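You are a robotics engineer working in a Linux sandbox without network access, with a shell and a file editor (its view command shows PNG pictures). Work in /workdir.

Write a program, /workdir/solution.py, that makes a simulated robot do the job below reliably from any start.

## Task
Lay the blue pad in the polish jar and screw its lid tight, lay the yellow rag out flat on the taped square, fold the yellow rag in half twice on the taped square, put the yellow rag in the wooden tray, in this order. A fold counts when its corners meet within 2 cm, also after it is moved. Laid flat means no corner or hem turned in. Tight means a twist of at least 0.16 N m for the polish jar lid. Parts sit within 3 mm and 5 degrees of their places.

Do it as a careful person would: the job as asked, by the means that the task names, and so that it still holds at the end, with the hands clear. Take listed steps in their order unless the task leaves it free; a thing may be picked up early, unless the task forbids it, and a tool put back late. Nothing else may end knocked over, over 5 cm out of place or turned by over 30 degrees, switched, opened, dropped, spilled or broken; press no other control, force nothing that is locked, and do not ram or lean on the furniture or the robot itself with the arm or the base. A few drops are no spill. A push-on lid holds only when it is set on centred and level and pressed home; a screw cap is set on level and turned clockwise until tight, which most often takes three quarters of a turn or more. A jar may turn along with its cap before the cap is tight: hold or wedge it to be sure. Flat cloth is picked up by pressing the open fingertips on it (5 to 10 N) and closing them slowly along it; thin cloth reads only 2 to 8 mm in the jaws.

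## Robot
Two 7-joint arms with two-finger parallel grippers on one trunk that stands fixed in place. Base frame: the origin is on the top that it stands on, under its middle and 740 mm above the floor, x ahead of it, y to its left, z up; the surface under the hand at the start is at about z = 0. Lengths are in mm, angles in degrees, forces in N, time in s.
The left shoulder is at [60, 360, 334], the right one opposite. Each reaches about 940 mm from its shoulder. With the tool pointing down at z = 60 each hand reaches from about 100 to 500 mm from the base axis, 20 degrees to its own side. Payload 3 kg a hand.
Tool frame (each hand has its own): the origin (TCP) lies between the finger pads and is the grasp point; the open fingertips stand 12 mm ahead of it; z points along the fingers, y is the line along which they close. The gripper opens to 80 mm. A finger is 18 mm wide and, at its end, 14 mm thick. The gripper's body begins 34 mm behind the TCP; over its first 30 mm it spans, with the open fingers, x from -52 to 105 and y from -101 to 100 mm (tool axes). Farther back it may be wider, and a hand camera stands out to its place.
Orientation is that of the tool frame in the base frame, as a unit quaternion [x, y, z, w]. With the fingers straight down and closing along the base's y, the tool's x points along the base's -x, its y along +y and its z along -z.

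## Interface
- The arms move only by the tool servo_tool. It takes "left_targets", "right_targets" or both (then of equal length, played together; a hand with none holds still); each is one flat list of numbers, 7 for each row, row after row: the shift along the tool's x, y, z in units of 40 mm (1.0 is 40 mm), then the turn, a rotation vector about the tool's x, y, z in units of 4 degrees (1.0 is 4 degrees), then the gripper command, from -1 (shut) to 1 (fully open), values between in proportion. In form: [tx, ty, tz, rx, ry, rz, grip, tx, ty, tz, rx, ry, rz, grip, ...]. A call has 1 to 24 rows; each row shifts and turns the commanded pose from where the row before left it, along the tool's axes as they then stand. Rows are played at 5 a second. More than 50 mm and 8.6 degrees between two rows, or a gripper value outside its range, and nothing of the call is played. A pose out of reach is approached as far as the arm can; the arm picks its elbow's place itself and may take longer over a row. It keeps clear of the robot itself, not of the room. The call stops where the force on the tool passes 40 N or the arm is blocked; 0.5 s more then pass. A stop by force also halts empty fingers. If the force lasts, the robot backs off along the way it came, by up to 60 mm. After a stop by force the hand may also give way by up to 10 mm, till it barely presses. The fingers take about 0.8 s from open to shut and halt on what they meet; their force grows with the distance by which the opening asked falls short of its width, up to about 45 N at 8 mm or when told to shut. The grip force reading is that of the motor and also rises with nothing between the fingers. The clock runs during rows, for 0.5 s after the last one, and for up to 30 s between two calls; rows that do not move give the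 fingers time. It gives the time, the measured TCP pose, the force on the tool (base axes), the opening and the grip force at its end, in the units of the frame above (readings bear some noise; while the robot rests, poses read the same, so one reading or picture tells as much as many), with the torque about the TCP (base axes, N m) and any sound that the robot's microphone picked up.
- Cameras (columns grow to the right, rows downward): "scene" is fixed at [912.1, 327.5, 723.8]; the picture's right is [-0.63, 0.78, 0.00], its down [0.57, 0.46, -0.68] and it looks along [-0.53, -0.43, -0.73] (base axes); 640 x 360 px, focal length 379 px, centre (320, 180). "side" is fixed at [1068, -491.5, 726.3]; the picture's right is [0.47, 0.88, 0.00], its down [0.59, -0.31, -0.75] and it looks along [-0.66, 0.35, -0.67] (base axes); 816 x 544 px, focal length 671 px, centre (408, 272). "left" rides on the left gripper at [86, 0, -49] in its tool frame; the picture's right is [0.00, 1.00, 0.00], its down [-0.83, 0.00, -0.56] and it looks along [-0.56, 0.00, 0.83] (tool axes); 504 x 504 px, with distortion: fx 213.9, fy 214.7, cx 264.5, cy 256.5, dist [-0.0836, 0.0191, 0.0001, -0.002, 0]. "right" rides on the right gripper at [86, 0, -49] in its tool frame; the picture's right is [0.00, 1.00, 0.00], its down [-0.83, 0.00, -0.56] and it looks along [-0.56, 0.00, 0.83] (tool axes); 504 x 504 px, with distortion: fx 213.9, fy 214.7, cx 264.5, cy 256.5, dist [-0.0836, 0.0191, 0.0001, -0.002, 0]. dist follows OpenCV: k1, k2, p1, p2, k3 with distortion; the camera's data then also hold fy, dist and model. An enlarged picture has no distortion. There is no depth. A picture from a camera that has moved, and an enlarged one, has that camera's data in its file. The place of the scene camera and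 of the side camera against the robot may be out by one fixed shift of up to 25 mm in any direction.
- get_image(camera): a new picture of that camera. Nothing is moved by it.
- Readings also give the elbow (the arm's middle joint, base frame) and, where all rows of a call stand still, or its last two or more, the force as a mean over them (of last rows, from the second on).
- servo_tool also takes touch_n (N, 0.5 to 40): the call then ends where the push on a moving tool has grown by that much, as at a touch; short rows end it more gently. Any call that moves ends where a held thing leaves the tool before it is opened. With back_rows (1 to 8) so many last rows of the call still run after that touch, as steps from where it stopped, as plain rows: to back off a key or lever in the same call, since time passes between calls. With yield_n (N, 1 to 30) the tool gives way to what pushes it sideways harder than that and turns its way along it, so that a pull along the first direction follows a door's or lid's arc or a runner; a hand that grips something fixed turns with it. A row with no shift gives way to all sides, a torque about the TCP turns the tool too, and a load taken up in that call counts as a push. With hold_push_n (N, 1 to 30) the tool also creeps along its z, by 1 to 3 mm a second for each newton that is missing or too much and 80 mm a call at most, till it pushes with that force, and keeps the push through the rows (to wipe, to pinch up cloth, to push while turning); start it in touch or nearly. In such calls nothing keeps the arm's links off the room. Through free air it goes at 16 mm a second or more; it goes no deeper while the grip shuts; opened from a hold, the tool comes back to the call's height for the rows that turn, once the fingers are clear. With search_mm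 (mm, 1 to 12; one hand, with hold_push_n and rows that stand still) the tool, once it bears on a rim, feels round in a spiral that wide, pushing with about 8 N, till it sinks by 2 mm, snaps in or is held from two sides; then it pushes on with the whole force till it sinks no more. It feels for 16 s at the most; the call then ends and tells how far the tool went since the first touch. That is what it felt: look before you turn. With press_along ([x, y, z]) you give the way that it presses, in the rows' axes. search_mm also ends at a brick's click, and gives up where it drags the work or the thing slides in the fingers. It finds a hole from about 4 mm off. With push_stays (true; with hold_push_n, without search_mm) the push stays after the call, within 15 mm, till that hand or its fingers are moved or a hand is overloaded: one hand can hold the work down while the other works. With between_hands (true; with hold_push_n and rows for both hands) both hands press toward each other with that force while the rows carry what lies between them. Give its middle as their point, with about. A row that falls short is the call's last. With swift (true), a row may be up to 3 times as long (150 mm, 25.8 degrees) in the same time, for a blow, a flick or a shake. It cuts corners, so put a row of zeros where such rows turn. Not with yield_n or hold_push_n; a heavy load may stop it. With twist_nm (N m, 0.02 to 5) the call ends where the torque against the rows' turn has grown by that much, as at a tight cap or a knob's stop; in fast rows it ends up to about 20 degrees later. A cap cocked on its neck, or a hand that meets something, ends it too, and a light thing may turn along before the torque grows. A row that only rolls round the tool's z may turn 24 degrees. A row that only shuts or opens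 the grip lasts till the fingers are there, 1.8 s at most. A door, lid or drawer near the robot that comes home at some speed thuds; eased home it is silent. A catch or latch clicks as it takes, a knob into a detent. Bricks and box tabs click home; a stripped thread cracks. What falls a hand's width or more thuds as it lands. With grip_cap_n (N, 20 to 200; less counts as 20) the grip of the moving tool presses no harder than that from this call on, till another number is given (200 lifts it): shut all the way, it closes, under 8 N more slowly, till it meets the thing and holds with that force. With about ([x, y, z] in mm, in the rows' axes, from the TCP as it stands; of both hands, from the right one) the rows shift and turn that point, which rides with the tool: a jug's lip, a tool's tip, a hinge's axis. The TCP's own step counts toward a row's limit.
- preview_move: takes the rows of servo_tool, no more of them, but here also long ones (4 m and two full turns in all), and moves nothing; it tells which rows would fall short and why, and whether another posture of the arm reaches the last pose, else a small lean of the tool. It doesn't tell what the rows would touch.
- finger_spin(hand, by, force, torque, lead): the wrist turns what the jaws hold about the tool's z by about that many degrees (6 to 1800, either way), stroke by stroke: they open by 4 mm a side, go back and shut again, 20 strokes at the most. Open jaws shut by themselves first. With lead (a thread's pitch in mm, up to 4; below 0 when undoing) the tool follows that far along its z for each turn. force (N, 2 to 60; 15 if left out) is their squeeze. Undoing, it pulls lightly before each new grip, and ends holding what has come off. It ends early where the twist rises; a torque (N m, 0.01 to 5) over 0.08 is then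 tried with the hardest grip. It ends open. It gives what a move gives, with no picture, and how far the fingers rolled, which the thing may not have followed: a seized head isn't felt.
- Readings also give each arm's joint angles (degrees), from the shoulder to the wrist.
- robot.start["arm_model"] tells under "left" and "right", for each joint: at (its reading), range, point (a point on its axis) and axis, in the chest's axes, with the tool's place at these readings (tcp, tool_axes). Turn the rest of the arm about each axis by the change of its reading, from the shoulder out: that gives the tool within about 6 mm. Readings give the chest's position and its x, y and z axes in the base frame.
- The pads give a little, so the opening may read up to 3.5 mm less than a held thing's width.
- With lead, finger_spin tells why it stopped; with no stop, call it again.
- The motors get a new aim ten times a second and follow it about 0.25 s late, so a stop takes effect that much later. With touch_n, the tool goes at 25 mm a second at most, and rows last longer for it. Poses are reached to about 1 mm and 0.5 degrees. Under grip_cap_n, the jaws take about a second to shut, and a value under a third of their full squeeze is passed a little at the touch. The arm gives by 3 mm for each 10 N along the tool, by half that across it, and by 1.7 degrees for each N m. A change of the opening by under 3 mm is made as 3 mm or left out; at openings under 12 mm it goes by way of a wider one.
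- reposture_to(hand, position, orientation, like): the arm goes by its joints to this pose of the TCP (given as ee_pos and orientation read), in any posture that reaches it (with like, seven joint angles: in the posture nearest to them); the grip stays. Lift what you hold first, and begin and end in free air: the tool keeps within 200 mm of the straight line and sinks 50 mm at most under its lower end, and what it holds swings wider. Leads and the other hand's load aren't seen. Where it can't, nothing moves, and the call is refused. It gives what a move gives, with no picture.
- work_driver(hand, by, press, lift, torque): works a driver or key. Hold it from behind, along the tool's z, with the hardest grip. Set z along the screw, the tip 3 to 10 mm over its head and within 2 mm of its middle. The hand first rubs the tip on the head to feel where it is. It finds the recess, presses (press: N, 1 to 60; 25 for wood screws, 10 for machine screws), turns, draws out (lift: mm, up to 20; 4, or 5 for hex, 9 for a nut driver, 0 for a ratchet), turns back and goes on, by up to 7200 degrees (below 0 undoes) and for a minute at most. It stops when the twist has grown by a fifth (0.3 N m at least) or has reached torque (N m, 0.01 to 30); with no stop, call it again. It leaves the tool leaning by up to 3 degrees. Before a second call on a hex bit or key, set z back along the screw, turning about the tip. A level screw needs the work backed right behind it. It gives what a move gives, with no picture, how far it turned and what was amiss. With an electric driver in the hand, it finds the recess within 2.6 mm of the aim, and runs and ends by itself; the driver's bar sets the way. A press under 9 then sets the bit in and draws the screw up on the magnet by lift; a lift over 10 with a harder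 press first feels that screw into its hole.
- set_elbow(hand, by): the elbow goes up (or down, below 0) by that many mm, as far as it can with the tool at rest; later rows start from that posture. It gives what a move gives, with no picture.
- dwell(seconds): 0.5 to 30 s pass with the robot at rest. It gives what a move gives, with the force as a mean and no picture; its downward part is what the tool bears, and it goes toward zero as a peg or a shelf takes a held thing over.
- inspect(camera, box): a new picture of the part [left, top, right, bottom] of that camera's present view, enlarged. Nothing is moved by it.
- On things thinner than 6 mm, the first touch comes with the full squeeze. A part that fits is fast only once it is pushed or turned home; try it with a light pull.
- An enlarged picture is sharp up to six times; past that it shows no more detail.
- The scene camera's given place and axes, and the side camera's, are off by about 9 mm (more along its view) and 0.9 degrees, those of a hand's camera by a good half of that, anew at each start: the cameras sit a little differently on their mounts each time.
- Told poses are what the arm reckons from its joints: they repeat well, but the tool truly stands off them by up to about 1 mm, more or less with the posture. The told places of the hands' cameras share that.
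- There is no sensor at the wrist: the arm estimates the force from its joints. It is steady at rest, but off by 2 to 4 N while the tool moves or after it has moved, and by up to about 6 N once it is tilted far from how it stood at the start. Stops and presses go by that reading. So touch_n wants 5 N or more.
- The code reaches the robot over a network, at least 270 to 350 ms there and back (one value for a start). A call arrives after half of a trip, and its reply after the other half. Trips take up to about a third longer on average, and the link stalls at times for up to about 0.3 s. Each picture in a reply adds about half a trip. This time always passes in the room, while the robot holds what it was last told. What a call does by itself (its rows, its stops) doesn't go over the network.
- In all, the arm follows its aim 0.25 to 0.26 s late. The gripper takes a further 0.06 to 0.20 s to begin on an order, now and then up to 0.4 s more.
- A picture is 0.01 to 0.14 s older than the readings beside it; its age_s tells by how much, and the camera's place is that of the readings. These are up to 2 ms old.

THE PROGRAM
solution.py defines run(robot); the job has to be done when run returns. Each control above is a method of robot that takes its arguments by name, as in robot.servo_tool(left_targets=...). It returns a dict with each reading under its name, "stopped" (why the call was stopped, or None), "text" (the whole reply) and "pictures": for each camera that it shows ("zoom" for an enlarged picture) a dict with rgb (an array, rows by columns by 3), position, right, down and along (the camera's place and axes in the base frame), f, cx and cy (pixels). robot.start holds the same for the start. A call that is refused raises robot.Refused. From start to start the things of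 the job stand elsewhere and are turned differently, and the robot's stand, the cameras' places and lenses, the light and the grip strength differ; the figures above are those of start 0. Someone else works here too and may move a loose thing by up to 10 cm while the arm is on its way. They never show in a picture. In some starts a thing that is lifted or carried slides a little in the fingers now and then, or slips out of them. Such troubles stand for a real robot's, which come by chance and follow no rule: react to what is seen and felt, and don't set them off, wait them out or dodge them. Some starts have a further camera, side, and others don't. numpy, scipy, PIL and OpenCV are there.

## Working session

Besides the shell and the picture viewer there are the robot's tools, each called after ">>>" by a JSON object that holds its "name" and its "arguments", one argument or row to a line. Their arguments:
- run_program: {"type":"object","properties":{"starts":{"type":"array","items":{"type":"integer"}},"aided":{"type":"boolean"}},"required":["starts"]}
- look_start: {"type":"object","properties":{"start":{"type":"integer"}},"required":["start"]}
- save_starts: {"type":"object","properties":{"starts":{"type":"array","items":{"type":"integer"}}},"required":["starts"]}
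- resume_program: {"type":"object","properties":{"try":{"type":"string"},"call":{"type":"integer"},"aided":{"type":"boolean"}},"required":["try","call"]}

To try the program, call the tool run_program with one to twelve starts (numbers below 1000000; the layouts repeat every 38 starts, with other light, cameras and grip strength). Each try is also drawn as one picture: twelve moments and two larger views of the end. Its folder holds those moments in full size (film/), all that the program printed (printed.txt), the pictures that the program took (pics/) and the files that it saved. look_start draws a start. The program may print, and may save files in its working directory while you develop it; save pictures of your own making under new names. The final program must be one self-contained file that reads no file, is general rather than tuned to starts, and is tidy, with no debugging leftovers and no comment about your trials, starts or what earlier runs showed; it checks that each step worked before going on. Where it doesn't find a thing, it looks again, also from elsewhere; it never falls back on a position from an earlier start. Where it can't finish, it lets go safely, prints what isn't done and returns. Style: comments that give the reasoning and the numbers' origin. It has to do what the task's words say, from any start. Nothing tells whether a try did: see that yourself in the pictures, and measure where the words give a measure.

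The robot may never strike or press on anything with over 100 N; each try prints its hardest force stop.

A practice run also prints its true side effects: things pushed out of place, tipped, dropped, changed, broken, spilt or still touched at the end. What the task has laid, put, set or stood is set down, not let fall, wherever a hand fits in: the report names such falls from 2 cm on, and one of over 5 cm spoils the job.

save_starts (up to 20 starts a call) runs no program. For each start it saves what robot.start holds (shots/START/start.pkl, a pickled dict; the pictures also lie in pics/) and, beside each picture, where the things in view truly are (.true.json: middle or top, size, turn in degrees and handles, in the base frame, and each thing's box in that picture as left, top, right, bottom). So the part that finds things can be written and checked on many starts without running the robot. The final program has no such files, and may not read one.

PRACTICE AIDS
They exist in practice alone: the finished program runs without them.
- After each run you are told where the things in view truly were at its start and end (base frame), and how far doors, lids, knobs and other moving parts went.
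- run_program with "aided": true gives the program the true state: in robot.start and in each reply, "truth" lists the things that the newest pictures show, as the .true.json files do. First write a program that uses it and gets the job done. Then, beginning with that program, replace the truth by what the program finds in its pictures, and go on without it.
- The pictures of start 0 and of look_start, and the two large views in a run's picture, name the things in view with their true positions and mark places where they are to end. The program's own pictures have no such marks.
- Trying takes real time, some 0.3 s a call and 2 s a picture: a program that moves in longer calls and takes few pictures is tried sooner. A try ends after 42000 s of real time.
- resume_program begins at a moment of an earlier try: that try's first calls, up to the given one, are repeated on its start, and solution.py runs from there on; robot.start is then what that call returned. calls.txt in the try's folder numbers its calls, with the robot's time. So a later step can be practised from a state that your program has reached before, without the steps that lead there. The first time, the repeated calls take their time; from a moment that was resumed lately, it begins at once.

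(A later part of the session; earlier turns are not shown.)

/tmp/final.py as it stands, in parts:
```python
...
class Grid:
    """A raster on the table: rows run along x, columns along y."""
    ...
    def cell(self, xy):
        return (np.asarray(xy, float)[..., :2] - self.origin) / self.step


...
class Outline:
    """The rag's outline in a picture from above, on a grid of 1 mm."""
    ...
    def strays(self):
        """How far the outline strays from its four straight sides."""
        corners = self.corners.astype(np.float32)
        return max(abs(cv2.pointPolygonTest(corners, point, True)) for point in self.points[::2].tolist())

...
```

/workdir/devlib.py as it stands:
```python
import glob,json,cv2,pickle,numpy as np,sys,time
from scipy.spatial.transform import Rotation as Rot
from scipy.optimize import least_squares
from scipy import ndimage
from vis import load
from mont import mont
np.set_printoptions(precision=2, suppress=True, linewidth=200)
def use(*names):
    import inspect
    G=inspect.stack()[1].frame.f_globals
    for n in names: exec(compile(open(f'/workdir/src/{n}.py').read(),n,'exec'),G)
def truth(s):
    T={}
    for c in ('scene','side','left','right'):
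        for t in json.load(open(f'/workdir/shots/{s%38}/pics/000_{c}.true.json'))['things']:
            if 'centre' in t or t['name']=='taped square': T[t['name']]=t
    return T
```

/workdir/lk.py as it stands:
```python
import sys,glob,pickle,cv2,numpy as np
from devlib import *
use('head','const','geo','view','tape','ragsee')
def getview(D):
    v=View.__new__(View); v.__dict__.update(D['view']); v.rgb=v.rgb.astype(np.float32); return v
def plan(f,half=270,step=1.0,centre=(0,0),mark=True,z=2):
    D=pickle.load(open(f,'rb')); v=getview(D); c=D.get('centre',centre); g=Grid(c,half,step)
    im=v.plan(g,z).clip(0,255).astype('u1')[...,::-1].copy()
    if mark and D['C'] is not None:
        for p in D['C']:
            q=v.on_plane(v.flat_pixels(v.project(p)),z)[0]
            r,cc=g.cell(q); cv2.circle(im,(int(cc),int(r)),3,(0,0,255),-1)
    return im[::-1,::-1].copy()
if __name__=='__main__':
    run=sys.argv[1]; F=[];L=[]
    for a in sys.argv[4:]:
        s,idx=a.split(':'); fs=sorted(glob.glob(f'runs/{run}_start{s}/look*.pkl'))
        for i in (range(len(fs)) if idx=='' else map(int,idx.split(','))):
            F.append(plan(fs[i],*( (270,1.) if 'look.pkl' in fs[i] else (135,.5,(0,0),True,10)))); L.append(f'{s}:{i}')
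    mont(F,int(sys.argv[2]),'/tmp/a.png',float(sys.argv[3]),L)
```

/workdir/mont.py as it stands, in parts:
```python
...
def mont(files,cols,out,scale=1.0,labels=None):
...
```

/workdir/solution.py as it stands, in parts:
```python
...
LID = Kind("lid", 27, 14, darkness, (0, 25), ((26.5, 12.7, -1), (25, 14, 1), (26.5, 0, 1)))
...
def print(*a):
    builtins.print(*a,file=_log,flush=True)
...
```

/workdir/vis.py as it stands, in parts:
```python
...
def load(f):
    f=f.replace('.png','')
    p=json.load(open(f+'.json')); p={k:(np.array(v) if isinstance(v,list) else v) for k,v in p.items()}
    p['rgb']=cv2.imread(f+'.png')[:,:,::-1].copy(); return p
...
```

```bash
cd /workdir; python sp.py 053; cut -c1-190 runs/053_start102/log.txt
```

```text
102
140 x292>F.91/s44/z6 L366>F.94/s26/z20 R329>F1.00/s4/z5 R372>F1.00/s4/z4 R316>F1.00/s4/z3 L367>F.99/s9/z7 L329>F1.00/s5/z10 R362>F1.00/s4/z5 R311>F.98/s5/z3 fold1:52>H3/s4 fold2>Q18/s8 ?>Q10/s11 ?>Q10/s7 ?>Q10/s13 shake>C58 x-***!F>C56 x264*!arm>C73 x264!arm>C83 x354>F.94/s16/z10 L302>F.95/s16/z9 L364>F.99/s11/z7 L322*>F.99/s7/z7 fold1:52>H14/s7 fold2>Q32/s10 shake>C45 x395>C40 x393>C43 x293>F.96/s17/z4 L361>F.98/s7/z10
153 x293>F.98/s5/z7 L363>F1.00/s3/z3 L329>F.99/s3/z2 fold1:52*>H3/s5 fold2>Q16/s5 ?>Q12/s7
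203 x294>F.97/s8/z3 R367>F1.00/s5/z2 R323>F1.00/s6/z2 L373>F.99/s3/z1 R327>F1.00/s4/z3 fold1:52>H3/s4 fold2>Q17/s4 ?>Q14/s3
228 x296>F.97/s10/z14 R368>F.99/s6/z7 L331>F.99/s6/z6 fold1:52>H8/s3 fold2>Q14/s3 ?>Q12/s3
233 x295>F.96/s5/z23 R365>F.99/s5/z2 L323>F1.00/s8/z3 L374>F1.00/s6/z1 L327>F.99/s5/z1 ?***>F.94/s11/z1 L371**>F.98/s14/z1 R322>F.99/s4/z1 R375>F1.00/s5/z1 L330>F1.00/s4/z1 fold1:52>H5/s4 fold2>Q14/s3 ?>Q12/s3
237 x310>F.97/s10/z3 L365LOST>C54 x389>C98 x362>F.90/s6/z13 R240LOST**!arm>C47 x385>C50 x327>C55 x344>C48 shake>C57 shake>C38 x390*!F>C47 x360**>C40 shake>C36 x369*!F>C51 x251!arm>C78 x362>F.99/s7/z7 L308*>F.98/s10/z2 L369>F1.00/s5/z1 L313*>F1.00/s8/z1 L365>F1.00/s9/z1 L309*>F.99/s5/z11 fold1:52*>H45/s14 shake>C67
239 x297>F.98/s6/z14 L346>F1.00/s4/z10 L331>F.99/s4/z4 fold1:52>H2/s4 fold2>Q15/s4 ?>Q12/s3
241 x276!F>F.90/s25/z20 R354>F.99/s5/z1 R308>F.99/s5/z3 fold1:52>H8/s5 fold2>Q13/s4 ?>Q9/s4
245 x302>F.96/s7/z29 R369>F.99/s5/z2 L331>F.99/s6/z4 R359>F.98/s7/z4 R326>F1.00/s4/z4 fold1:52>H4/s3 fold2>Q17/s2 ?>Q16/s4
256 x297>F.98/s10/z6 R368>F1.00/s6/z4 R398LOST>C50 x395>C70 x353>C86 x279>C85 x319>F.99/s5/z5 fold1:52>H3/s5 fold2>Q19/s3 ?>Q9/s3
263 x301>F.99/s9/z5 R371>F1.00/s5/z2 L321>F.95/s4/z30 R378*>F.99/s5/z13 L300*>F.99/s5/z7 fold1:52>H9/s6 fold2>Q12/s4 ?>Q11/s3
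VAR tmax=1300
SAW t30 jar [-22.5,287.6,62.6] t5 fit 0.55 err [-1.1,-0.1,-0.8] t0
SAW t43 pad [125.1,238.0,24.8] t35 fit 0.42 err [-1.0,0.6,1.2] t37
   last look pad 0.31 of 0.42
  gripped t56 [125.0,236.0,29.2] F[-1,-1,1] M0.03 w26.4 g6 
   last look jar 0.58 of 0.55
  carried t63 [-22.8,288.0,135.0] F[0,-2,-2] M-0.08 w26.4 g4 
  cling 0.00
SAW t79 jar [-22.2,288.3,61.9] t3 fit 0.58 err [-0.6,-0.8,-1.6] t0
SAW t92 lid [166.4,335.6,21.4] t13 fit 0.43 err [-0.3,-0.6,-0.4] t17
   last look lid 0.31 of 0.43
  gripped t102 [165.9,336.4,22.4] F[-1,-1,0] M0.10 w52.8 g24 
   last look jar 0.53 of 0.58
  carried t107 [-23.0,288.5,133.8] F[-1,-1,0] M0.02 w52.8 g23 
  set on 14.3 t111 [-22.0,288.3,76.2] F[-2,-2,9] M0.12 w52.8 g23 
  searched t128 [-23.3,296.1,72.0] F[-3,0,7] M-0.10 w52.8 g23 
  stroke t136 [-19.7,296.4,67.4] F[0,-1,18] M0.08 w52.8 g24 
  stroke t152 [-20.9,295.6,64.2] F[0,-3,12] M0.11 w52.8 g24 
SAW t166 lid [-21.8,295.6,65.5] t5 fit 0.42 err [-2.0,-0.2,-1.4] t0
  LID height 3.7 tilt 4.8
  pressed t173 [-20.3,295.0,78.1] F[-7,2,28] M0.24 w24.0 g0 
  tightened t178 [-19.8,293.8,77.6] F[-1,-1,28] M0.11 w24.0 g0 jar[-18,295,37] y132 t0 pad[2,-2,16] y-179 t0 lid[0,0,22] y-121 t0
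SAW t190 lid [-20.9,295.0,66.3] t1 fit 0.41 err [0.1,-2.4,-0.7] t0
  LID height 4.4 tilt 0.9
  stroke t202 [-22.1,294.9,55.9] F[-1,-3,22] M0.13 w53.7 g24 
  stroke t219 [-22.4,295.7,66.3] F[0,-1,12] M-0.02 w52.2 g24 
SAW t232 lid [-22.7,298.1,66.0] t3 fit 0.42 err [-1.3,0.8,-1.0] t0
  LID height 4.1 tilt 2.7
  pressed t239 [-21.5,297.3,78.0] F[-4,1,29] M0.09 w24.0 g0 
  tightened t245 [-21.1,295.6,77.8] F[-1,-1,31] M0.10 w24.0 g0 jar[-19,297,37] y2 t0 pad[-2,-1,16] y-179 t0 lid[0,0,22] y-121 t0
SAW t257 lid [-20.8,297.6,66.4] t1 fit 0.41 err [0.2,-1.6,-0.6] t0
  LID height 4.6 tilt 1.1
  stroke t270 [-20.8,298.7,54.8] F[0,-1,23] M0.10 w53.4 g23 
  stroke t285 [-21.8,300.1,65.3] F[-1,-1,11] M0.05 w52.5 g24 
SAW t298 lid [-20.4,301.7,65.9] t1 fit 0.39 err [0.8,1.2,-1.1] t0
  LID height 4.0 tilt 0.9
  pressed t305 [-19.5,301.3,77.9] F[-8,0,30] M0.09 w24.3 g1 
  tightened t311 [-19.3,300.5,77.8] F[-2,-1,26] M0.11 w24.3 g1 jar[-16,300,37] y-128 t0 pad[1,2,16] y-178 t0 lid[0,0,22] y-121 t0
SAW t323 lid [-16.9,299.1,66.6] t4 fit 0.41 err [-0.1,-1.9,-0.4] t0
  LID height 4.7 tilt 3.8
   last look lid 0.27 of 0.41
  gripped t335 [-18.2,300.2,56.5] F[-1,-1,1] M0.08 w53.7 g24 
    cut 339 stopped in row 6 (left hand): the force on the tool passed its limit at 40 N (the readings are from after the stop); the commanded pose is now the mea [-16,33,34,131,-42,27,47]
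SAW t354 jar [8.3,286.0,58.3] t37 fit 0.24 err [-55.8,-1.0,-0.1] t0
SAW t378 jar [4.0,76.1,8.6] t39 fit 0.24 err [-65.8,-217.1,-49.2] t0
SAW t393 jar [155.1,191.9,8.0] t69 fit 0.27 err [100.2,-83.5,-39.3] t0
SAW t414 jar [-188.0,186.3,37.4] t64 fit 0.20 err [-220.0,-112.6,-11.9] t0
SAW t430 jar [142.1,192.2,8.0] t64 fit 0.30 err [87.3,-84.1,-41.3] t0
SAW t447 jar [49.0,-6.8,58.3] t32 fit 0.37 err [-15.8,-314.8,-1.4] t0
SAW t462 jar [-92.7,-46.2,60.0] t55 fit 0.31 err [-149.2,-324.5,7.3] t0
SAW t486 jar [-12.3,87.8,4.1] t20 fit 0.25 err [-75.8,-209.7,-57.9] t0
SAW t500 jar [144.4,192.7,8.9] t68 fit 0.29 err [89.7,-82.8,-38.5] t0
Traceback (most recent call last):
  File "solution.py", line 1562, in run
    polish.do()
    ~~~~~~~~~^^
  File "solution.py", line 666, in do
    jar = self.find(JAR)
  File "solution.py", line 716, in find
    raise Unfinished("the %s can't be found" % kind.name)
<run_path>.Unfinished: the jar can't be found

Not done: the pad in the jar and its lid tight; the rag laid flat, folded twice and put in the tray. Reason: the jar can't be found
```

```bash
cd /workdir && for s in 140 237; do echo == $s; sed -n '/JAR DONE/,$p' runs/053_start$s/log.txt | grep -v repost | cut -c1-130; done
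```

```text
== 140
JAR DONE t169
SEEN t188 [224,111,244,123] s60 A34.2 | C [[99,-27],[65,54],[15,97],[-146,-87]] top 62 0.29
  STEP open_up stalls 0 ext 152
  cost 68
  grips [5,98,-149] [-137,-75,50]
   pinch z12.8 w2.7 w1.9
  taut 292 F3 w2.6 1.9 > 2.6 1.9
SEEN t229 [371,324,365,316] s44 A112.9 | F [328,254,293,318] z[1,1,6,2] mid[13,30] top 22 0.91
  STEP open_up stalls 0 ext 198
  cost 64
  grips [131,152,-98] [-186,152,-43]
   pinch z12.8 w2.6 w1.9
  taut 366 F3 w2.4 1.9 > 2.2 1.9
SEEN t272 [287,375,334,373] s26 A117.3 | F [317,353,336,376] z[2,1,20,7] mid[-4,16] top 30 0.94
  STEP open_up stalls 0 ext 212
  cost 31
  grips [-160,-163,38] [155,-152,131]
   pinch z12.8 w1.9 w1.9
  taut 329 F3 w1.9 1.9 > 1.9 1.9
SEEN t314 [375,333,376,331] s4 A125.4 | F [374,335,378,332] z[1,2,1,5] mid[19,-12] top 10 1.00
  STEP open_up stalls 1 ext 213
  cost 18
  grips [-163,-164,43] [194,-173,136]
   pinch z12.8 w1.9 w2.0
  taut 372 F3 w1.9 2.0 > 1.9 1.9
SEEN t357 [337,369,333,373] s4 A125.0 | F [338,375,333,378] z[1,1,4,1] mid[7,4] top 8 1.00
  STEP open_up stalls 1 ext 197
  cost 23
  grips [-141,-179,46] [169,-167,132]
   pinch z12.8 w1.9 w1.2
  taut 316 F2 w1.9 1.2 > 1.9 1.2
SEEN t396 [373,331,377,335] s4 A125.4 | F [377,330,377,338] z[1,1,2,3] mid[15,2] top 9 1.00
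  STEP open_up stalls 2 ext 208
  cost 25
  grips [197,155,-138] [-161,162,-39]
   pinch z12.8 w1.9 w2.0
  taut 367 F4 w1.9 2.0 > 1.9 2.0
SEEN t437 [341,360,323,374] s9 A122.3 | F [338,367,325,378] z[3,1,7,4] mid[5,-5] top 13 0.99
  STEP open_up stalls 3 ext 189
  cost 24
  grips [160,178,-131] [-157,166,-37]
   pinch z12.8 w1.9 w1.4
  taut 329 F4 w1.7 1.2 > 1.7 1.2
SEEN t477 [379,333,371,332] s5 A125.7 | F [377,335,376,334] z[1,3,2,10] mid[19,0] top 12 1.00
  gaps [-4,-4,-4,-7,8,2,-8,-10] z [3,2,10,1]
  STEP open_up stalls 4 ext 209
  cost 25
  grips [-157,-163,45] [200,-153,136]
   pinch z12.8 w1.5 w2.2
  taut 362 F2 w1.5 2.2 > 1.5 2.0
SEEN t523 [337,367,332,374] s4 A124.6 | F [337,373,331,377] z[2,1,5,1] mid[0,1] top 9 1.00
  STEP open_up stalls 5 ext 192
  cost 26
  grips [-151,-176,53] [157,-174,130]
   pinch z12.8 w2.4 w1.4
  taut 311 F3 w2.4 1.4 > 2.4 1.4
SEEN t562 [365,325,375,336] s5 A122.9 | F [372,325,377,339] z[1,3,3,3] mid[7,8] top 11 0.98
  gaps [-3,-4,-6,-11,-6,-7,-6,-5] z [3,3,3,1]
  STEP fold_first stalls 6 ext 200
   pinch z12.8 w2.9 w2.9
  w1 52
SEEN t605 [369,167,372,169] s4 A62.8 | H far[3,-2] near[2,-3] top 12
  STEP fold_second stalls 0 ext 187
   pinch z12.8 w2.4
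  G w2.4 4.4
SEEN t651 [193,172,193,170] s8 A33.0 | Q u[14,0,-4,4] v[-9,0,-8,-13] max 18 z[3,1,5,7] top 24
  line 0.007
  STEP put_away stalls 0 ext 114
   pinch z14.3 w4.4
  scoop w4.4
SEEN t683 [171,189,169,196] s11 A32.6 | Q u[6,0,0,0] v[-4,0,-6,-2] max 10 z[10,10,12,18] top 32
  TRAY inset 2 misfit 11.1
SEEN t690 [167,28,171,39] s7 A6.6 | Q u[-4,0,-6,-2] v[-6,0,0,0] max 10 z[10,10,12,18] top 32
SEEN t692 [174,196,172,200] s13 A34.1 | Q u[-4,0,-6,-2] v[-6,0,0,0] max 10 z[10,10,12,18] top 32
  STEP open_up stalls 0 ext 495
  shake right [77,-308]
   pinch z21.0 w2.7
  trail w2.7
SEEN t733 [280,212,342,174] s19 A58.9 | C [[30,-59],[84,-20],[-96,99],[-195,45]] top 44 0.48
  STEP open_up stalls 0 ext 300
  cost 54
  grips [-296,92,-28] [-50,-128,72]
   pinch z12.8 w0.0 w2.6
   pinch z12.1 w0.0
    cut 763 stopped in row 17 (left hand): the force on the tool passed its limit at 40 N (the readings are from after the stop); 
   pinch z12.2 w0.0
SEEN t775 [275,225,331,154] s20 A56.3 | C [[46,-72],[84,-42],[-87,89],[-180,23]] top 42 0.45
  STEP open_up stalls 0 ext 296
  cost 87
  grips [-119,147,-94] [70,-39,171]
   pinch z12.8 w2.7 w0.0
   pinch z12.1 w1.9
    cut 815 reach right hand out of reach, approached as far as the arm can: row 6 (row 6: the arm would meet the other arm; short
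  taut 264 F3 w2.7 1.9 > 2.6 1.9
SEEN t826 [261,273,264,285] s9 A73.9 | C [[113,-130],[-122,-124],[-104,81],[39,144]] top 44 0.59
  STEP open_up stalls 1 ext 160
  cost 36
  grips [93,143,-139] [102,-122,130]
   pinch z12.8 w2.4 w1.5
  taut 264 F4 w2.4 1.5 > 2.2 1.5
    cut 860 reach left hand out of reach, approached as far as the arm can: row 5 (row 5: the arm would meet the other arm; short 
SEEN t870 [293,256,283,315] s26 A83.0 | C [[-125,-137],[121,-134],[122,159],[-121,126]] top 40 0.66
  STEP open_up stalls 1 ext 179
  cost 47
  grips [113,151,-129] [112,-124,144]
   pinch z12.8 w2.0 w2.0
  taut 354 F1 w1.9 2.6 > 1.9 2.0
SEEN t916 [309,347,340,375] s16 A116.9 | F [315,357,335,376] z[6,10,10,1] mid[-19,2] top 20 0.94
  STEP open_up stalls 1 ext 202
  cost 32
  grips [111,192,-120] [-184,152,-33]
   pinch z12.8 w1.5 w2.6
  taut 302 F2 w1.5 2.6 > 1.5 2.6
SEEN t956 [375,311,355,337] s16 A118.8 | F [375,326,360,335] z[3,6,3,9] mid[2,-6] top 16 0.95
  STEP open_up stalls 1 ext 192
  cost 18
  grips [180,152,-139] [-171,148,-41]
   pinch z12.8 w1.9 w1.5
  taut 364 F4 w1.9 1.5 > 1.9 1.5
SEEN t997 [334,370,334,370] s11 A124.2 | F [333,365,331,375] z[5,2,7,1] mid[7,5] top 16 0.99
  STEP open_up stalls 2 ext 193
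  cost 25
  grips [155,184,-127] [-159,175,-41]
   pinch z12.8 w2.0 w0.0
   pinch z12.1 w1.5
  taut 322 F3 w2.0 1.5 > 2.0 1.5
SEEN t1048 [372,331,368,332] s7 A123.2 | F [376,323,372,333] z[1,4,1,7] mid[4,4] top 11 0.99
  gaps [-2,-4,-7,-6,-4,-6,-4,-2] z [4,1,7,1]
  STEP fold_first stalls 2 ext 199
   pinch z12.8 w2.4 w2.4
  w1 52
SEEN t1087 [373,164,377,163] s7 A61.4 | H far[-14,-3] near[-7,11] top 25
  STEP fold_second stalls 0 ext 194
   pinch z12.8 w4.8
  G w4.8 4.4
SEEN t1136 [191,171,192,168] s10 A32.5 | Q u[22,0,-7,-1] v[-8,0,5,7] max 32 z[1,5,8,13] top 35
  STEP open_up stalls 0 ext 110
  shake right [-56,-35]
   pinch z13.0 w3.1
  trail w3.1
SEEN t1173 [396,17,399,170] s70 A45.5 | C [[38,-55],[141,-86],[3,-22],[-306,84]] top 23 0.38
  STEP open_up stalls 0 ext 296
  cost 115
  grips [-284,87,7] [126,-78,159]
   pinch z12.8 w2.6 w2.2
  taut 395 F0 w2.6 2.0 > 2.6 2.0
SEEN t1209 [70,415,152,335] s40 A40.0 | C [[-87,-102],[-96,-227],[-66,-78],[-101,217]] top 31 0.34
  STEP open_up stalls 0 ext 208
  cost 95
  grips [-64,129,40] [-87,-198,47]
   pinch z12.8 w3.2 w2.6
  taut 393 F1 w3.1 2.6 > 3.1 2.6
SEEN t1253 [14,460,8,455] s155 A43.1 | C [[48,52],[-111,-218],[-7,46],[-119,258]] top 35 0.37
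  STEP open_up stalls 1 ext 247
  cost 85
  grips [38,50,-163] [-109,-202,71]
   pinch z12.8 w2.4 w2.0
  taut 293 F2 w2.4 2.0 > 2.4 1.9
SEEN t1295 [354,315,374,333] s17 A118.6 | F [373,303,376,336] z[2,4,1,1] mid[-4,25] top 21 0.96
  STEP open_up stalls 2 ext 211
  cost 27
  grips [158,206,-129] [-187,146,-29]
   pinch z12.8 w1.5 w1.9
  taut 361 F3 w1.7 1.9 > 1.7 1.9
SEEN t1336 [335,363,330,372] s7 A123.1 | F [332,369,333,377] z[1,2,10,1] mid[6,-14] top 10 0.98
RAG DONE t1336
== 237
JAR DONE t176
SEEN t195 [221,160,250,109] s54 A34.1 | C [[98,-27],[65,54],[15,98],[-147,-85]] top 62 0.29
  STEP open_up stalls 0 ext 150
  cost 69
  grips [4,94,-167] [-139,-76,47]
   pinch z12.8 w3.2 w2.0
  taut 310 F0 w2.8 2.0 > 2.8 2.0
SEEN t244 [361,322,376,334] s10 A121.5 | F [356,332,377,334] z[1,1,3,1] mid[0,15] top 15 0.97
  STEP open_up stalls 0 ext 207
  cost 52
  grips [154,180,-122] [-184,156,-47]
   pinch z12.8 w1.6 w2.6
  taut 365 F0 w0.0 2.6 LOST
  trail w2.4
SEEN t291 [482,3,504,43] s142 A54.3 | C [[233,10],[22,-45],[-266,94],[25,39]] top 20 0.45
  STEP open_up stalls 0 ext 266
  cost 53
  grips [-254,91,-14] [43,-94,97]
   pinch z12.8 w1.8 w2.6
  taut 389 F3 w1.8 2.6 > 1.8 2.4
SEEN t328 [384,380,234,284] s12 A98.1 | C [[19,-175],[166,16],[-151,197],[-68,-106]] top 27 0.77
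  STEP open_up stalls 1 ext 240
  cost 86
  grips [-146,183,-70] [156,10,198]
   pinch z12.8 w2.6 w1.6
  taut 362 F3 w2.8 1.6 > 2.6 1.6
SEEN t368 [301,369,304,369] s6 A112.0 | F [373,272,374,282] z[2,3,13,6] mid[6,8] top 18 0.90
  STEP open_up stalls 1 ext 194
  cost 32
  grips [-129,-180,59] [152,-163,141]
   pinch z12.8 w2.4 w0.0
   pinch z12.1 w0.0
   pinch z11.4 w3.2
    cut 415 reach left hand out of reach, approached as far as the arm can: row 7 (row 7: the arm would meet the other arm; short 
  taut 240 F0 w2.4 3.2 LOST
  trail w3.2
SEEN t440 [465,6,493,42] s118 A47.9 | C [[-269,109],[-47,39],[212,24],[-12,-14]] top 25 0.40
  STEP open_up stalls 1 ext 277
  cost 80
  grips [-265,90,-12] [56,-56,116]
   pinch z12.8 w2.2 w3.6
  taut 385 F5 w2.0 3.2 > 1.8 3.0
SEEN t486 [2,355,237,497] s45 A50.1 | C [[-142,206],[-28,-83],[-21,-228],[-190,-115]] top 80 0.39
  STEP open_up stalls 2 ext 281
  cost 96
  grips [-140,187,-71] [-32,-75,184]
   pinch z12.8 w2.4 w1.6
  taut 327 F3 w2.6 1.6 > 2.4 1.6
SEEN t530 [235,303,110,245] s61 A55.3 | C [[-116,121],[37,-5],[-61,-152],[16,-81]] top 46 0.43
  STEP open_up stalls 3 ext 234
  cost 115
  grips [-122,109,-119] [19,-94,168]
   pinch z12.8 w2.4 w3.0
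  taut 344 F4 w2.4 3.2 > 2.4 3.2
SEEN t576 [90,286,260,434] s59 A48.4 | C [[-126,166],[-118,-126],[70,-217],[-158,-177]] top 26 0.40
  STEP open_up stalls 3 ext 216
  cost 999
  shake right [-150,138]
   pinch z13.0 w4.0
  trail w4.0
SEEN t618 [468,85,433,20] s142 A57.3 | C [[-356,118],[-113,-47],[133,16],[-67,-91]] top 39 0.47
  STEP open_up stalls 0 ext 330
  cost 999
  shake right [101,27]
   pinch z13.0 w3.2
  trail w3.2
SEEN t661 [415,47,360,121] s45 A38.6 | C [[-43,-67],[3,-28],[-316,151],[-57,23]] top 24 0.32
  STEP open_up stalls 0 ext 324
  cost 54
  grips [-321,138,-101] [-40,-102,83]
   pinch z12.8 w12.6 w0.0
    cut 686 stopped in row 17 (right hand): the force on the tool passed its limit at 40 N (the readings are from after the stop);
    cut 690 stopped in row 16 (right hand): the force on the tool passed its limit at 40 N (the readings are from after the stop);
   pinch z13.7 w2.0
  taut 390 F4 w12.0 2.0 > 12.4 2.2
SEEN t721 [49,360,233,452] s42 A47.7 | C [[98,-223],[-52,-157],[-82,188],[-63,-90]] top 25 0.40
  STEP open_up stalls 0 ext 226
  cost 174
  grips [-90,176,-125] [-133,-122,18]
   pinch z12.8 w0.0 w3.0
   pinch z12.1 w0.0
   pinch z11.4 w1.8
  taut 360 F3 w2.0 2.8 > 1.8 2.8
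SEEN t784 [69,310,210,430] s50 A40.3 | C [[79,-223],[-95,-137],[-136,152],[-104,-131]] top 56 0.33
  STEP open_up stalls 0 ext 225
  cost 999
  shake right [-122,115]
   pinch z13.0 w3.2
  trail w3.0
SEEN t817 [427,37,441,62] s54 A36.3 | C [[118,-109],[33,-18],[-255,118],[-98,4]] top 54 0.31
  STEP open_up stalls 0 ext 290
  cost 44
  grips [-283,112,-43] [14,-89,102]
    cut 833 stopped in row 14 (left hand): the force on the tool passed its limit at 40 N (the readings are from after the stop); 
   pinch z13.6 w2.2 w0.0
   pinch z12.1 w4.4
  taut 369 F4 w2.2 4.4 > 2.2 4.4
SEEN t883 [253,410,13,320] s24 A51.4 | C [[-156,-269],[-116,-169],[-106,168],[51,13]] top 47 0.43
  STEP open_up stalls 0 ext 240
  cost 99
  grips [-149,161,-54] [40,13,190]
   pinch z12.8 w2.0 w1.8
    cut 915 stopped in row 6 (left hand): the arm was blocked (arm near the other arm); the commanded pose is now the measured one
  taut 251 F2 w2.0 1.8 > 2.0 1.8
SEEN t924 [273,268,383,224] s27 A78.3 | C [[183,-147],[132,9],[-66,86],[-189,-114]] top 38 0.63
  STEP open_up stalls 0 ext 197
  cost 64
  grips [-173,-109,28] [173,-140,136]
   pinch z12.8 w1.8 w2.4
  taut 362 F3 w1.8 2.4 > 1.8 2.4
SEEN t963 [339,365,331,374] s7 A124.2 | F [328,373,324,374] z[1,7,1,1] mid[0,3] top 11 0.99
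  STEP open_up stalls 0 ext 193
  cost 40
  grips [172,170,-134] [-137,186,-55]
   pinch z12.8 w0.0 w2.4
   pinch z12.1 w2.0
  taut 308 F4 w2.0 2.4 > 2.0 2.4
SEEN t1014 [368,330,374,335] s10 A123.6 | F [374,316,377,330] z[1,1,2,1] mid[3,-3] top 14 0.98
  STEP open_up stalls 0 ext 199
  cost 38
  grips [174,152,-140] [-175,145,-47]
   pinch z12.8 w2.4 w2.0
  taut 369 F3 w2.4 2.0 > 2.4 1.8
SEEN t1059 [336,372,336,375] s5 A126.3 | F [331,376,334,378] z[1,1,1,1] mid[-7,12] top 11 1.00
  STEP open_up stalls 1 ext 208
  cost 27
  grips [140,200,-131] [-168,178,-51]
   pinch z12.8 w0.0 w2.4
   pinch z12.1 w2.0
  taut 313 F2 w1.8 2.4 > 1.8 2.4
SEEN t1116 [370,331,375,335] s8 A124.5 | F [374,314,376,333] z[1,1,1,1] mid[4,-11] top 16 1.00
  gaps [-9,-9,-5,-4,-2,2,-5,-7] z [1,1,1,1]
  STEP open_up stalls 2 ext 200
  cost 55
  grips [172,150,-136] [-179,129,-36]
   pinch z12.8 w2.4 w2.0
  taut 365 F2 w2.2 2.2 > 2.2 2.0
SEEN t1164 [334,371,336,375] s9 A125.2 | F [313,368,331,378] z[1,1,1,1] mid[-8,3] top 17 1.00
  STEP open_up stalls 3 ext 195
  cost 23
  grips [135,187,-126] [-167,174,-49]
   pinch z12.8 w3.0 w0.0
   pinch z12.1 w1.8
  taut 309 F3 w2.6 1.8 > 2.4 1.8
SEEN t1218 [372,324,372,336] s5 A123.4 | F [373,329,372,330] z[1,1,11,1] mid[1,-2] top 11 0.99
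  gaps [-9,-6,-4,-10,-9,-7,-4,0] z [1,11,1,1]
  STEP fold_first stalls 4 ext 195
   pinch z12.8 w0.0 w3.0
   pinch z12.1 w2.8
  w1 52
SEEN t1276 [374,190,389,156] s14 A65.8 | H far[14,0] near[17,-42] top 17
  STEP open_up stalls 0 ext 194
  shake right [-153,-80]
   pinch z13.0 w0.4
   pinch z12.3 w2.0
  trail w1.8
SEEN t1333 [425,282,336,62] s26 A67.9 | C [[9,-111],[140,-23],[-165,-164],[-297,67]] top 38 0.55
RAG DONE t1333
```

```bash
cd /workdir && ls -l --time-style=full-iso runs/053_start*/log.txt runs/053_start*/solution.py | awk '{print $7,$9}' | cut -c1-8,19- | sort | tr '\n' ';'; echo; python - <<'E'
import glob,re,numpy as np
R=[]
for f in sorted(glob.glob('runs/04[2-9]*/log.txt')+glob.glob('runs/05[013]*/log.txt')):
    t=open(f).read()
    for m in re.finditer(r'pressed t\d+ \[.*?,.*?,(.*?)\] F\[.*?,.*?,(.*?)\].*\n  tightened t\d+ \[.*?,.*?,(.*?)\] F\[.*?,.*?,(.*?)\].*?lid\[.*?,.*?,(.*?)\].*\n.*\n(?:  LID height (\S+) tilt (\S+))?',t):
        R.append([float(x) if x else np.nan for x in m.groups()])
R=np.array(R); print(len(R)); G=R[R[:,4]<=22]; print('not home',R[R[:,4]>22])
d=G[:,0]-G[:,2]; print('sank',np.round(np.percentile(d,[0,5,50,95,100]),2),'z',np.percentile(G[:,2],[0,5,50,95,100]),'h',np.nanpercentile(G[:,5],[0,5,50,95,100]),'tilt',np.nanpercentile(G[:,6],[0,50,95,100]))
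print(np.sort(d)[-8:])
M=[]
for f in sorted(glob.glob('runs/04[89]*/log.txt')+glob.glob('runs/05[013]*/log.txt')):
    t=open(f).read(); S=[]
    for m in re.finditer(r'taut (\d+) F\S+ w.*>.*\n(?:    .*\n)*SEEN.*\| F \[(\d+),(\d+),(\d+),(\d+)\] z\S+ mid\[(\S+),(\S+)\] top \d+ (\S+)',t):
        if float(m[8])>=.985: S.append((int(m[1]),int(m[6]),int(m[7])))
    M+=S
    a=[s[1] for s in S if s[0]<340]
    if len(a)>1: print(f[5:-8],a,end='; ')
M=np.array(M); print()
for lo,hi in((280,315),(315,325),(325,340),(340,365),(365,392)):
    k=(M[:,0]>=lo)&(M[:,0]<hi); print(lo,hi,k.sum(),'x',M[k,1].mean().round(1),M[k,1].std().round(1),'y',M[k,2].mean().round(1),M[k,2].std().round(1))
E
grep -h "TRAY inset" -B1 runs/04[6-9]*/log.txt runs/05[013]*/log.txt | grep -v '^--' | paste - - | sed -E 's/SEEN t[0-9]+ //; s/u\[.*max/max/; s/z\[.*top/top/' | awk '{print $NF, $0}' | sort -n | tail -14
```

```text
00:14:59 runs/053_start140/log.txt;00:24:25 runs/053_start237/log.txt;21:54:48 runs/053_start256/solution.py;21:54:49 runs/053_start102/solution.py;21:54:49 runs/053_start233/solution.py;21:54:51 runs/053_start245/solution.py;21:54:52 runs/053_start153/solution.py;21:54:52 runs/053_start263/solution.py;21:55:33 runs/053_start140/solution.py;21:55:37 runs/053_start237/solution.py;21:55:38 runs/053_start228/solution.py;21:55:41 runs/053_start239/solution.py;21:55:41 runs/053_start241/solution.py;21:55:42 runs/053_start203/solution.py;22:25:47 runs/053_start102/log.txt;22:34:29 runs/053_start239/log.txt;22:36:03 runs/053_start228/log.txt;22:39:31 runs/053_start241/log.txt;22:43:25 runs/053_start153/log.txt;22:44:08 runs/053_start245/log.txt;22:50:34 runs/053_start203/log.txt;22:55:00 runs/053_start263/log.txt;23:03:21 runs/053_start256/log.txt;23:19:44 runs/053_start233/log.txt;
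67
not home [[89.2 29.  89.3 31.  32.  14.6  2.8]
 [89.4 30.  89.7 30.  32.  14.9  3.1]
 [89.1 28.  89.1 30.  33.  12.9  6.9]
 [89.4 30.  89.5 30.  32.  14.7  2.5]
 [89.2 30.  89.3 28.  33.  14.5  2.7]
 [89.2 29.  89.  30.  33.  11.2  6.5]]
sank [-0.3 -0.2  0.1  0.5  0.5] z [77.6 77.8 78.5 78.8 78.9] h [1.3 2.  2.8 3.8 4.7] tilt [0.1 1.1 2.6 3.8]
[0.4 0.4 0.4 0.5 0.5 0.5 0.5 0.5]
048_start112 [13, 1]; 048_start115 [9, 3]; 048_start116 [-2, 6, 0]; 048_start118 [11, 11]; 048_start119 [-26, 8]; 048_start120 [12, -5]; 049_start132 [15, 9, 1, 14]; 050_start151 [1, 12]; 050_start152 [8, 17]; 050_start163 [-20, 5]; 051_start156 [13, -3]; 051_start157 [18, 8]; 051_start163 [2, 4]; 051_start185 [16, 14]; 053_start140 [19, 15, 19, 4]; 053_start203 [12, 7]; 053_start233 [14, 12, 9, 15]; 053_start237 [4, 1]; 053_start245 [8, 5]; 053_start263 [-2, 5]; 
280 315 16 x 4.2 6.5 y -5.7 14.6
315 325 16 x 6.3 5.6 y 0.8 12.8
325 340 40 x 6.6 9.2 y -3.4 9.1
340 365 31 x 0.7 9.6 y 8.4 10.6
365 392 46 x 2.6 6.6 y 4.0 5.6
7.3 [168,190,171,196] s4 A32.9 | Q max 9 top 29	  TRAY inset 10 misfit 7.3
7.4 [169,193,170,196] s3 A33.4 | Q max 12 top 25	  TRAY inset 5 misfit 7.4
7.5 [172,191,170,193] s7 A33.2 | Q max 12 top 24	  TRAY inset 7 misfit 7.5
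7.8 [172,191,171,197] s3 A33.5 | Q max 13 top 24	  TRAY inset 8 misfit 7.8
9.2 [172,198,169,194] s4 A33.7 | Q max 11 top 22	  TRAY inset 1 misfit 9.2
9.5 [172,199,170,195] s3 A33.8 | Q max 9 top 23	  TRAY inset 1 misfit 9.5
9.5 [178,198,161,181] s5 A32.4 | Q max 28 top 30	  TRAY inset 5 misfit 9.5
9.6 [177,199,162,183] s7 A32.6 | Q max 29 top 34	  TRAY inset 5 misfit 9.6
11.1 [171,189,169,196] s11 A32.6 | Q max 10 top 32	  TRAY inset 2 misfit 11.1
11.9 [179,201,160,182] s9 A32.7 | Q max 19 top 37	  TRAY inset 0 misfit 11.9
17.8 [207,175,186,173] s16 A34.1 | Q max 38 top 29	  TRAY inset 1 misfit 17.8
20.1 [209,184,184,173] s17 A34.4 | Q max 52 top 34	  TRAY inset 5 misfit 20.1
21.4 [210,182,185,169] s18 A34.3 | Q max 43 top 31	  TRAY inset 1 misfit 21.4
26.6 [216,179,185,174] s22 A34.7 | Q max 43 top 35	  TRAY inset 2 misfit 26.6
```

```bash
cd /workdir && python - <<'E'
import glob
from lk import *
fs=sorted(glob.glob('runs/053_start140/look*_look.pkl')); F=[]
for i in (11,12):
    D=pickle.load(open(fs[i],'rb')); v=getview(D); c=D['C'].mean(0)[:2]+([60,60] if i==11 else [60,-70]); g=Grid(c,170,.6); z=6 if i==11 else 12
    im=v.plan(g,z).clip(0,255).astype('u1')[...,::-1].copy(); o=Outline(v,Grid(c,260),z)
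    for p in o.corners: r,cc=g.cell(p); cv2.circle(im,(int(cc),int(r)),3,(0,0,255),-1)
    F.append(im[::-1,::-1].copy()); print(fs[i],o.sides,o.strays())
mont(F,2,'/tmp/a.png',1)
E
```

```text
runs/053_start140/look15_look.pkl [193.08 172.87 193.01 169.66] 7.999965618617973
runs/053_start140/look17_look.pkl [171.44 189.63 169.14 195.63] 11.177907351796376
```

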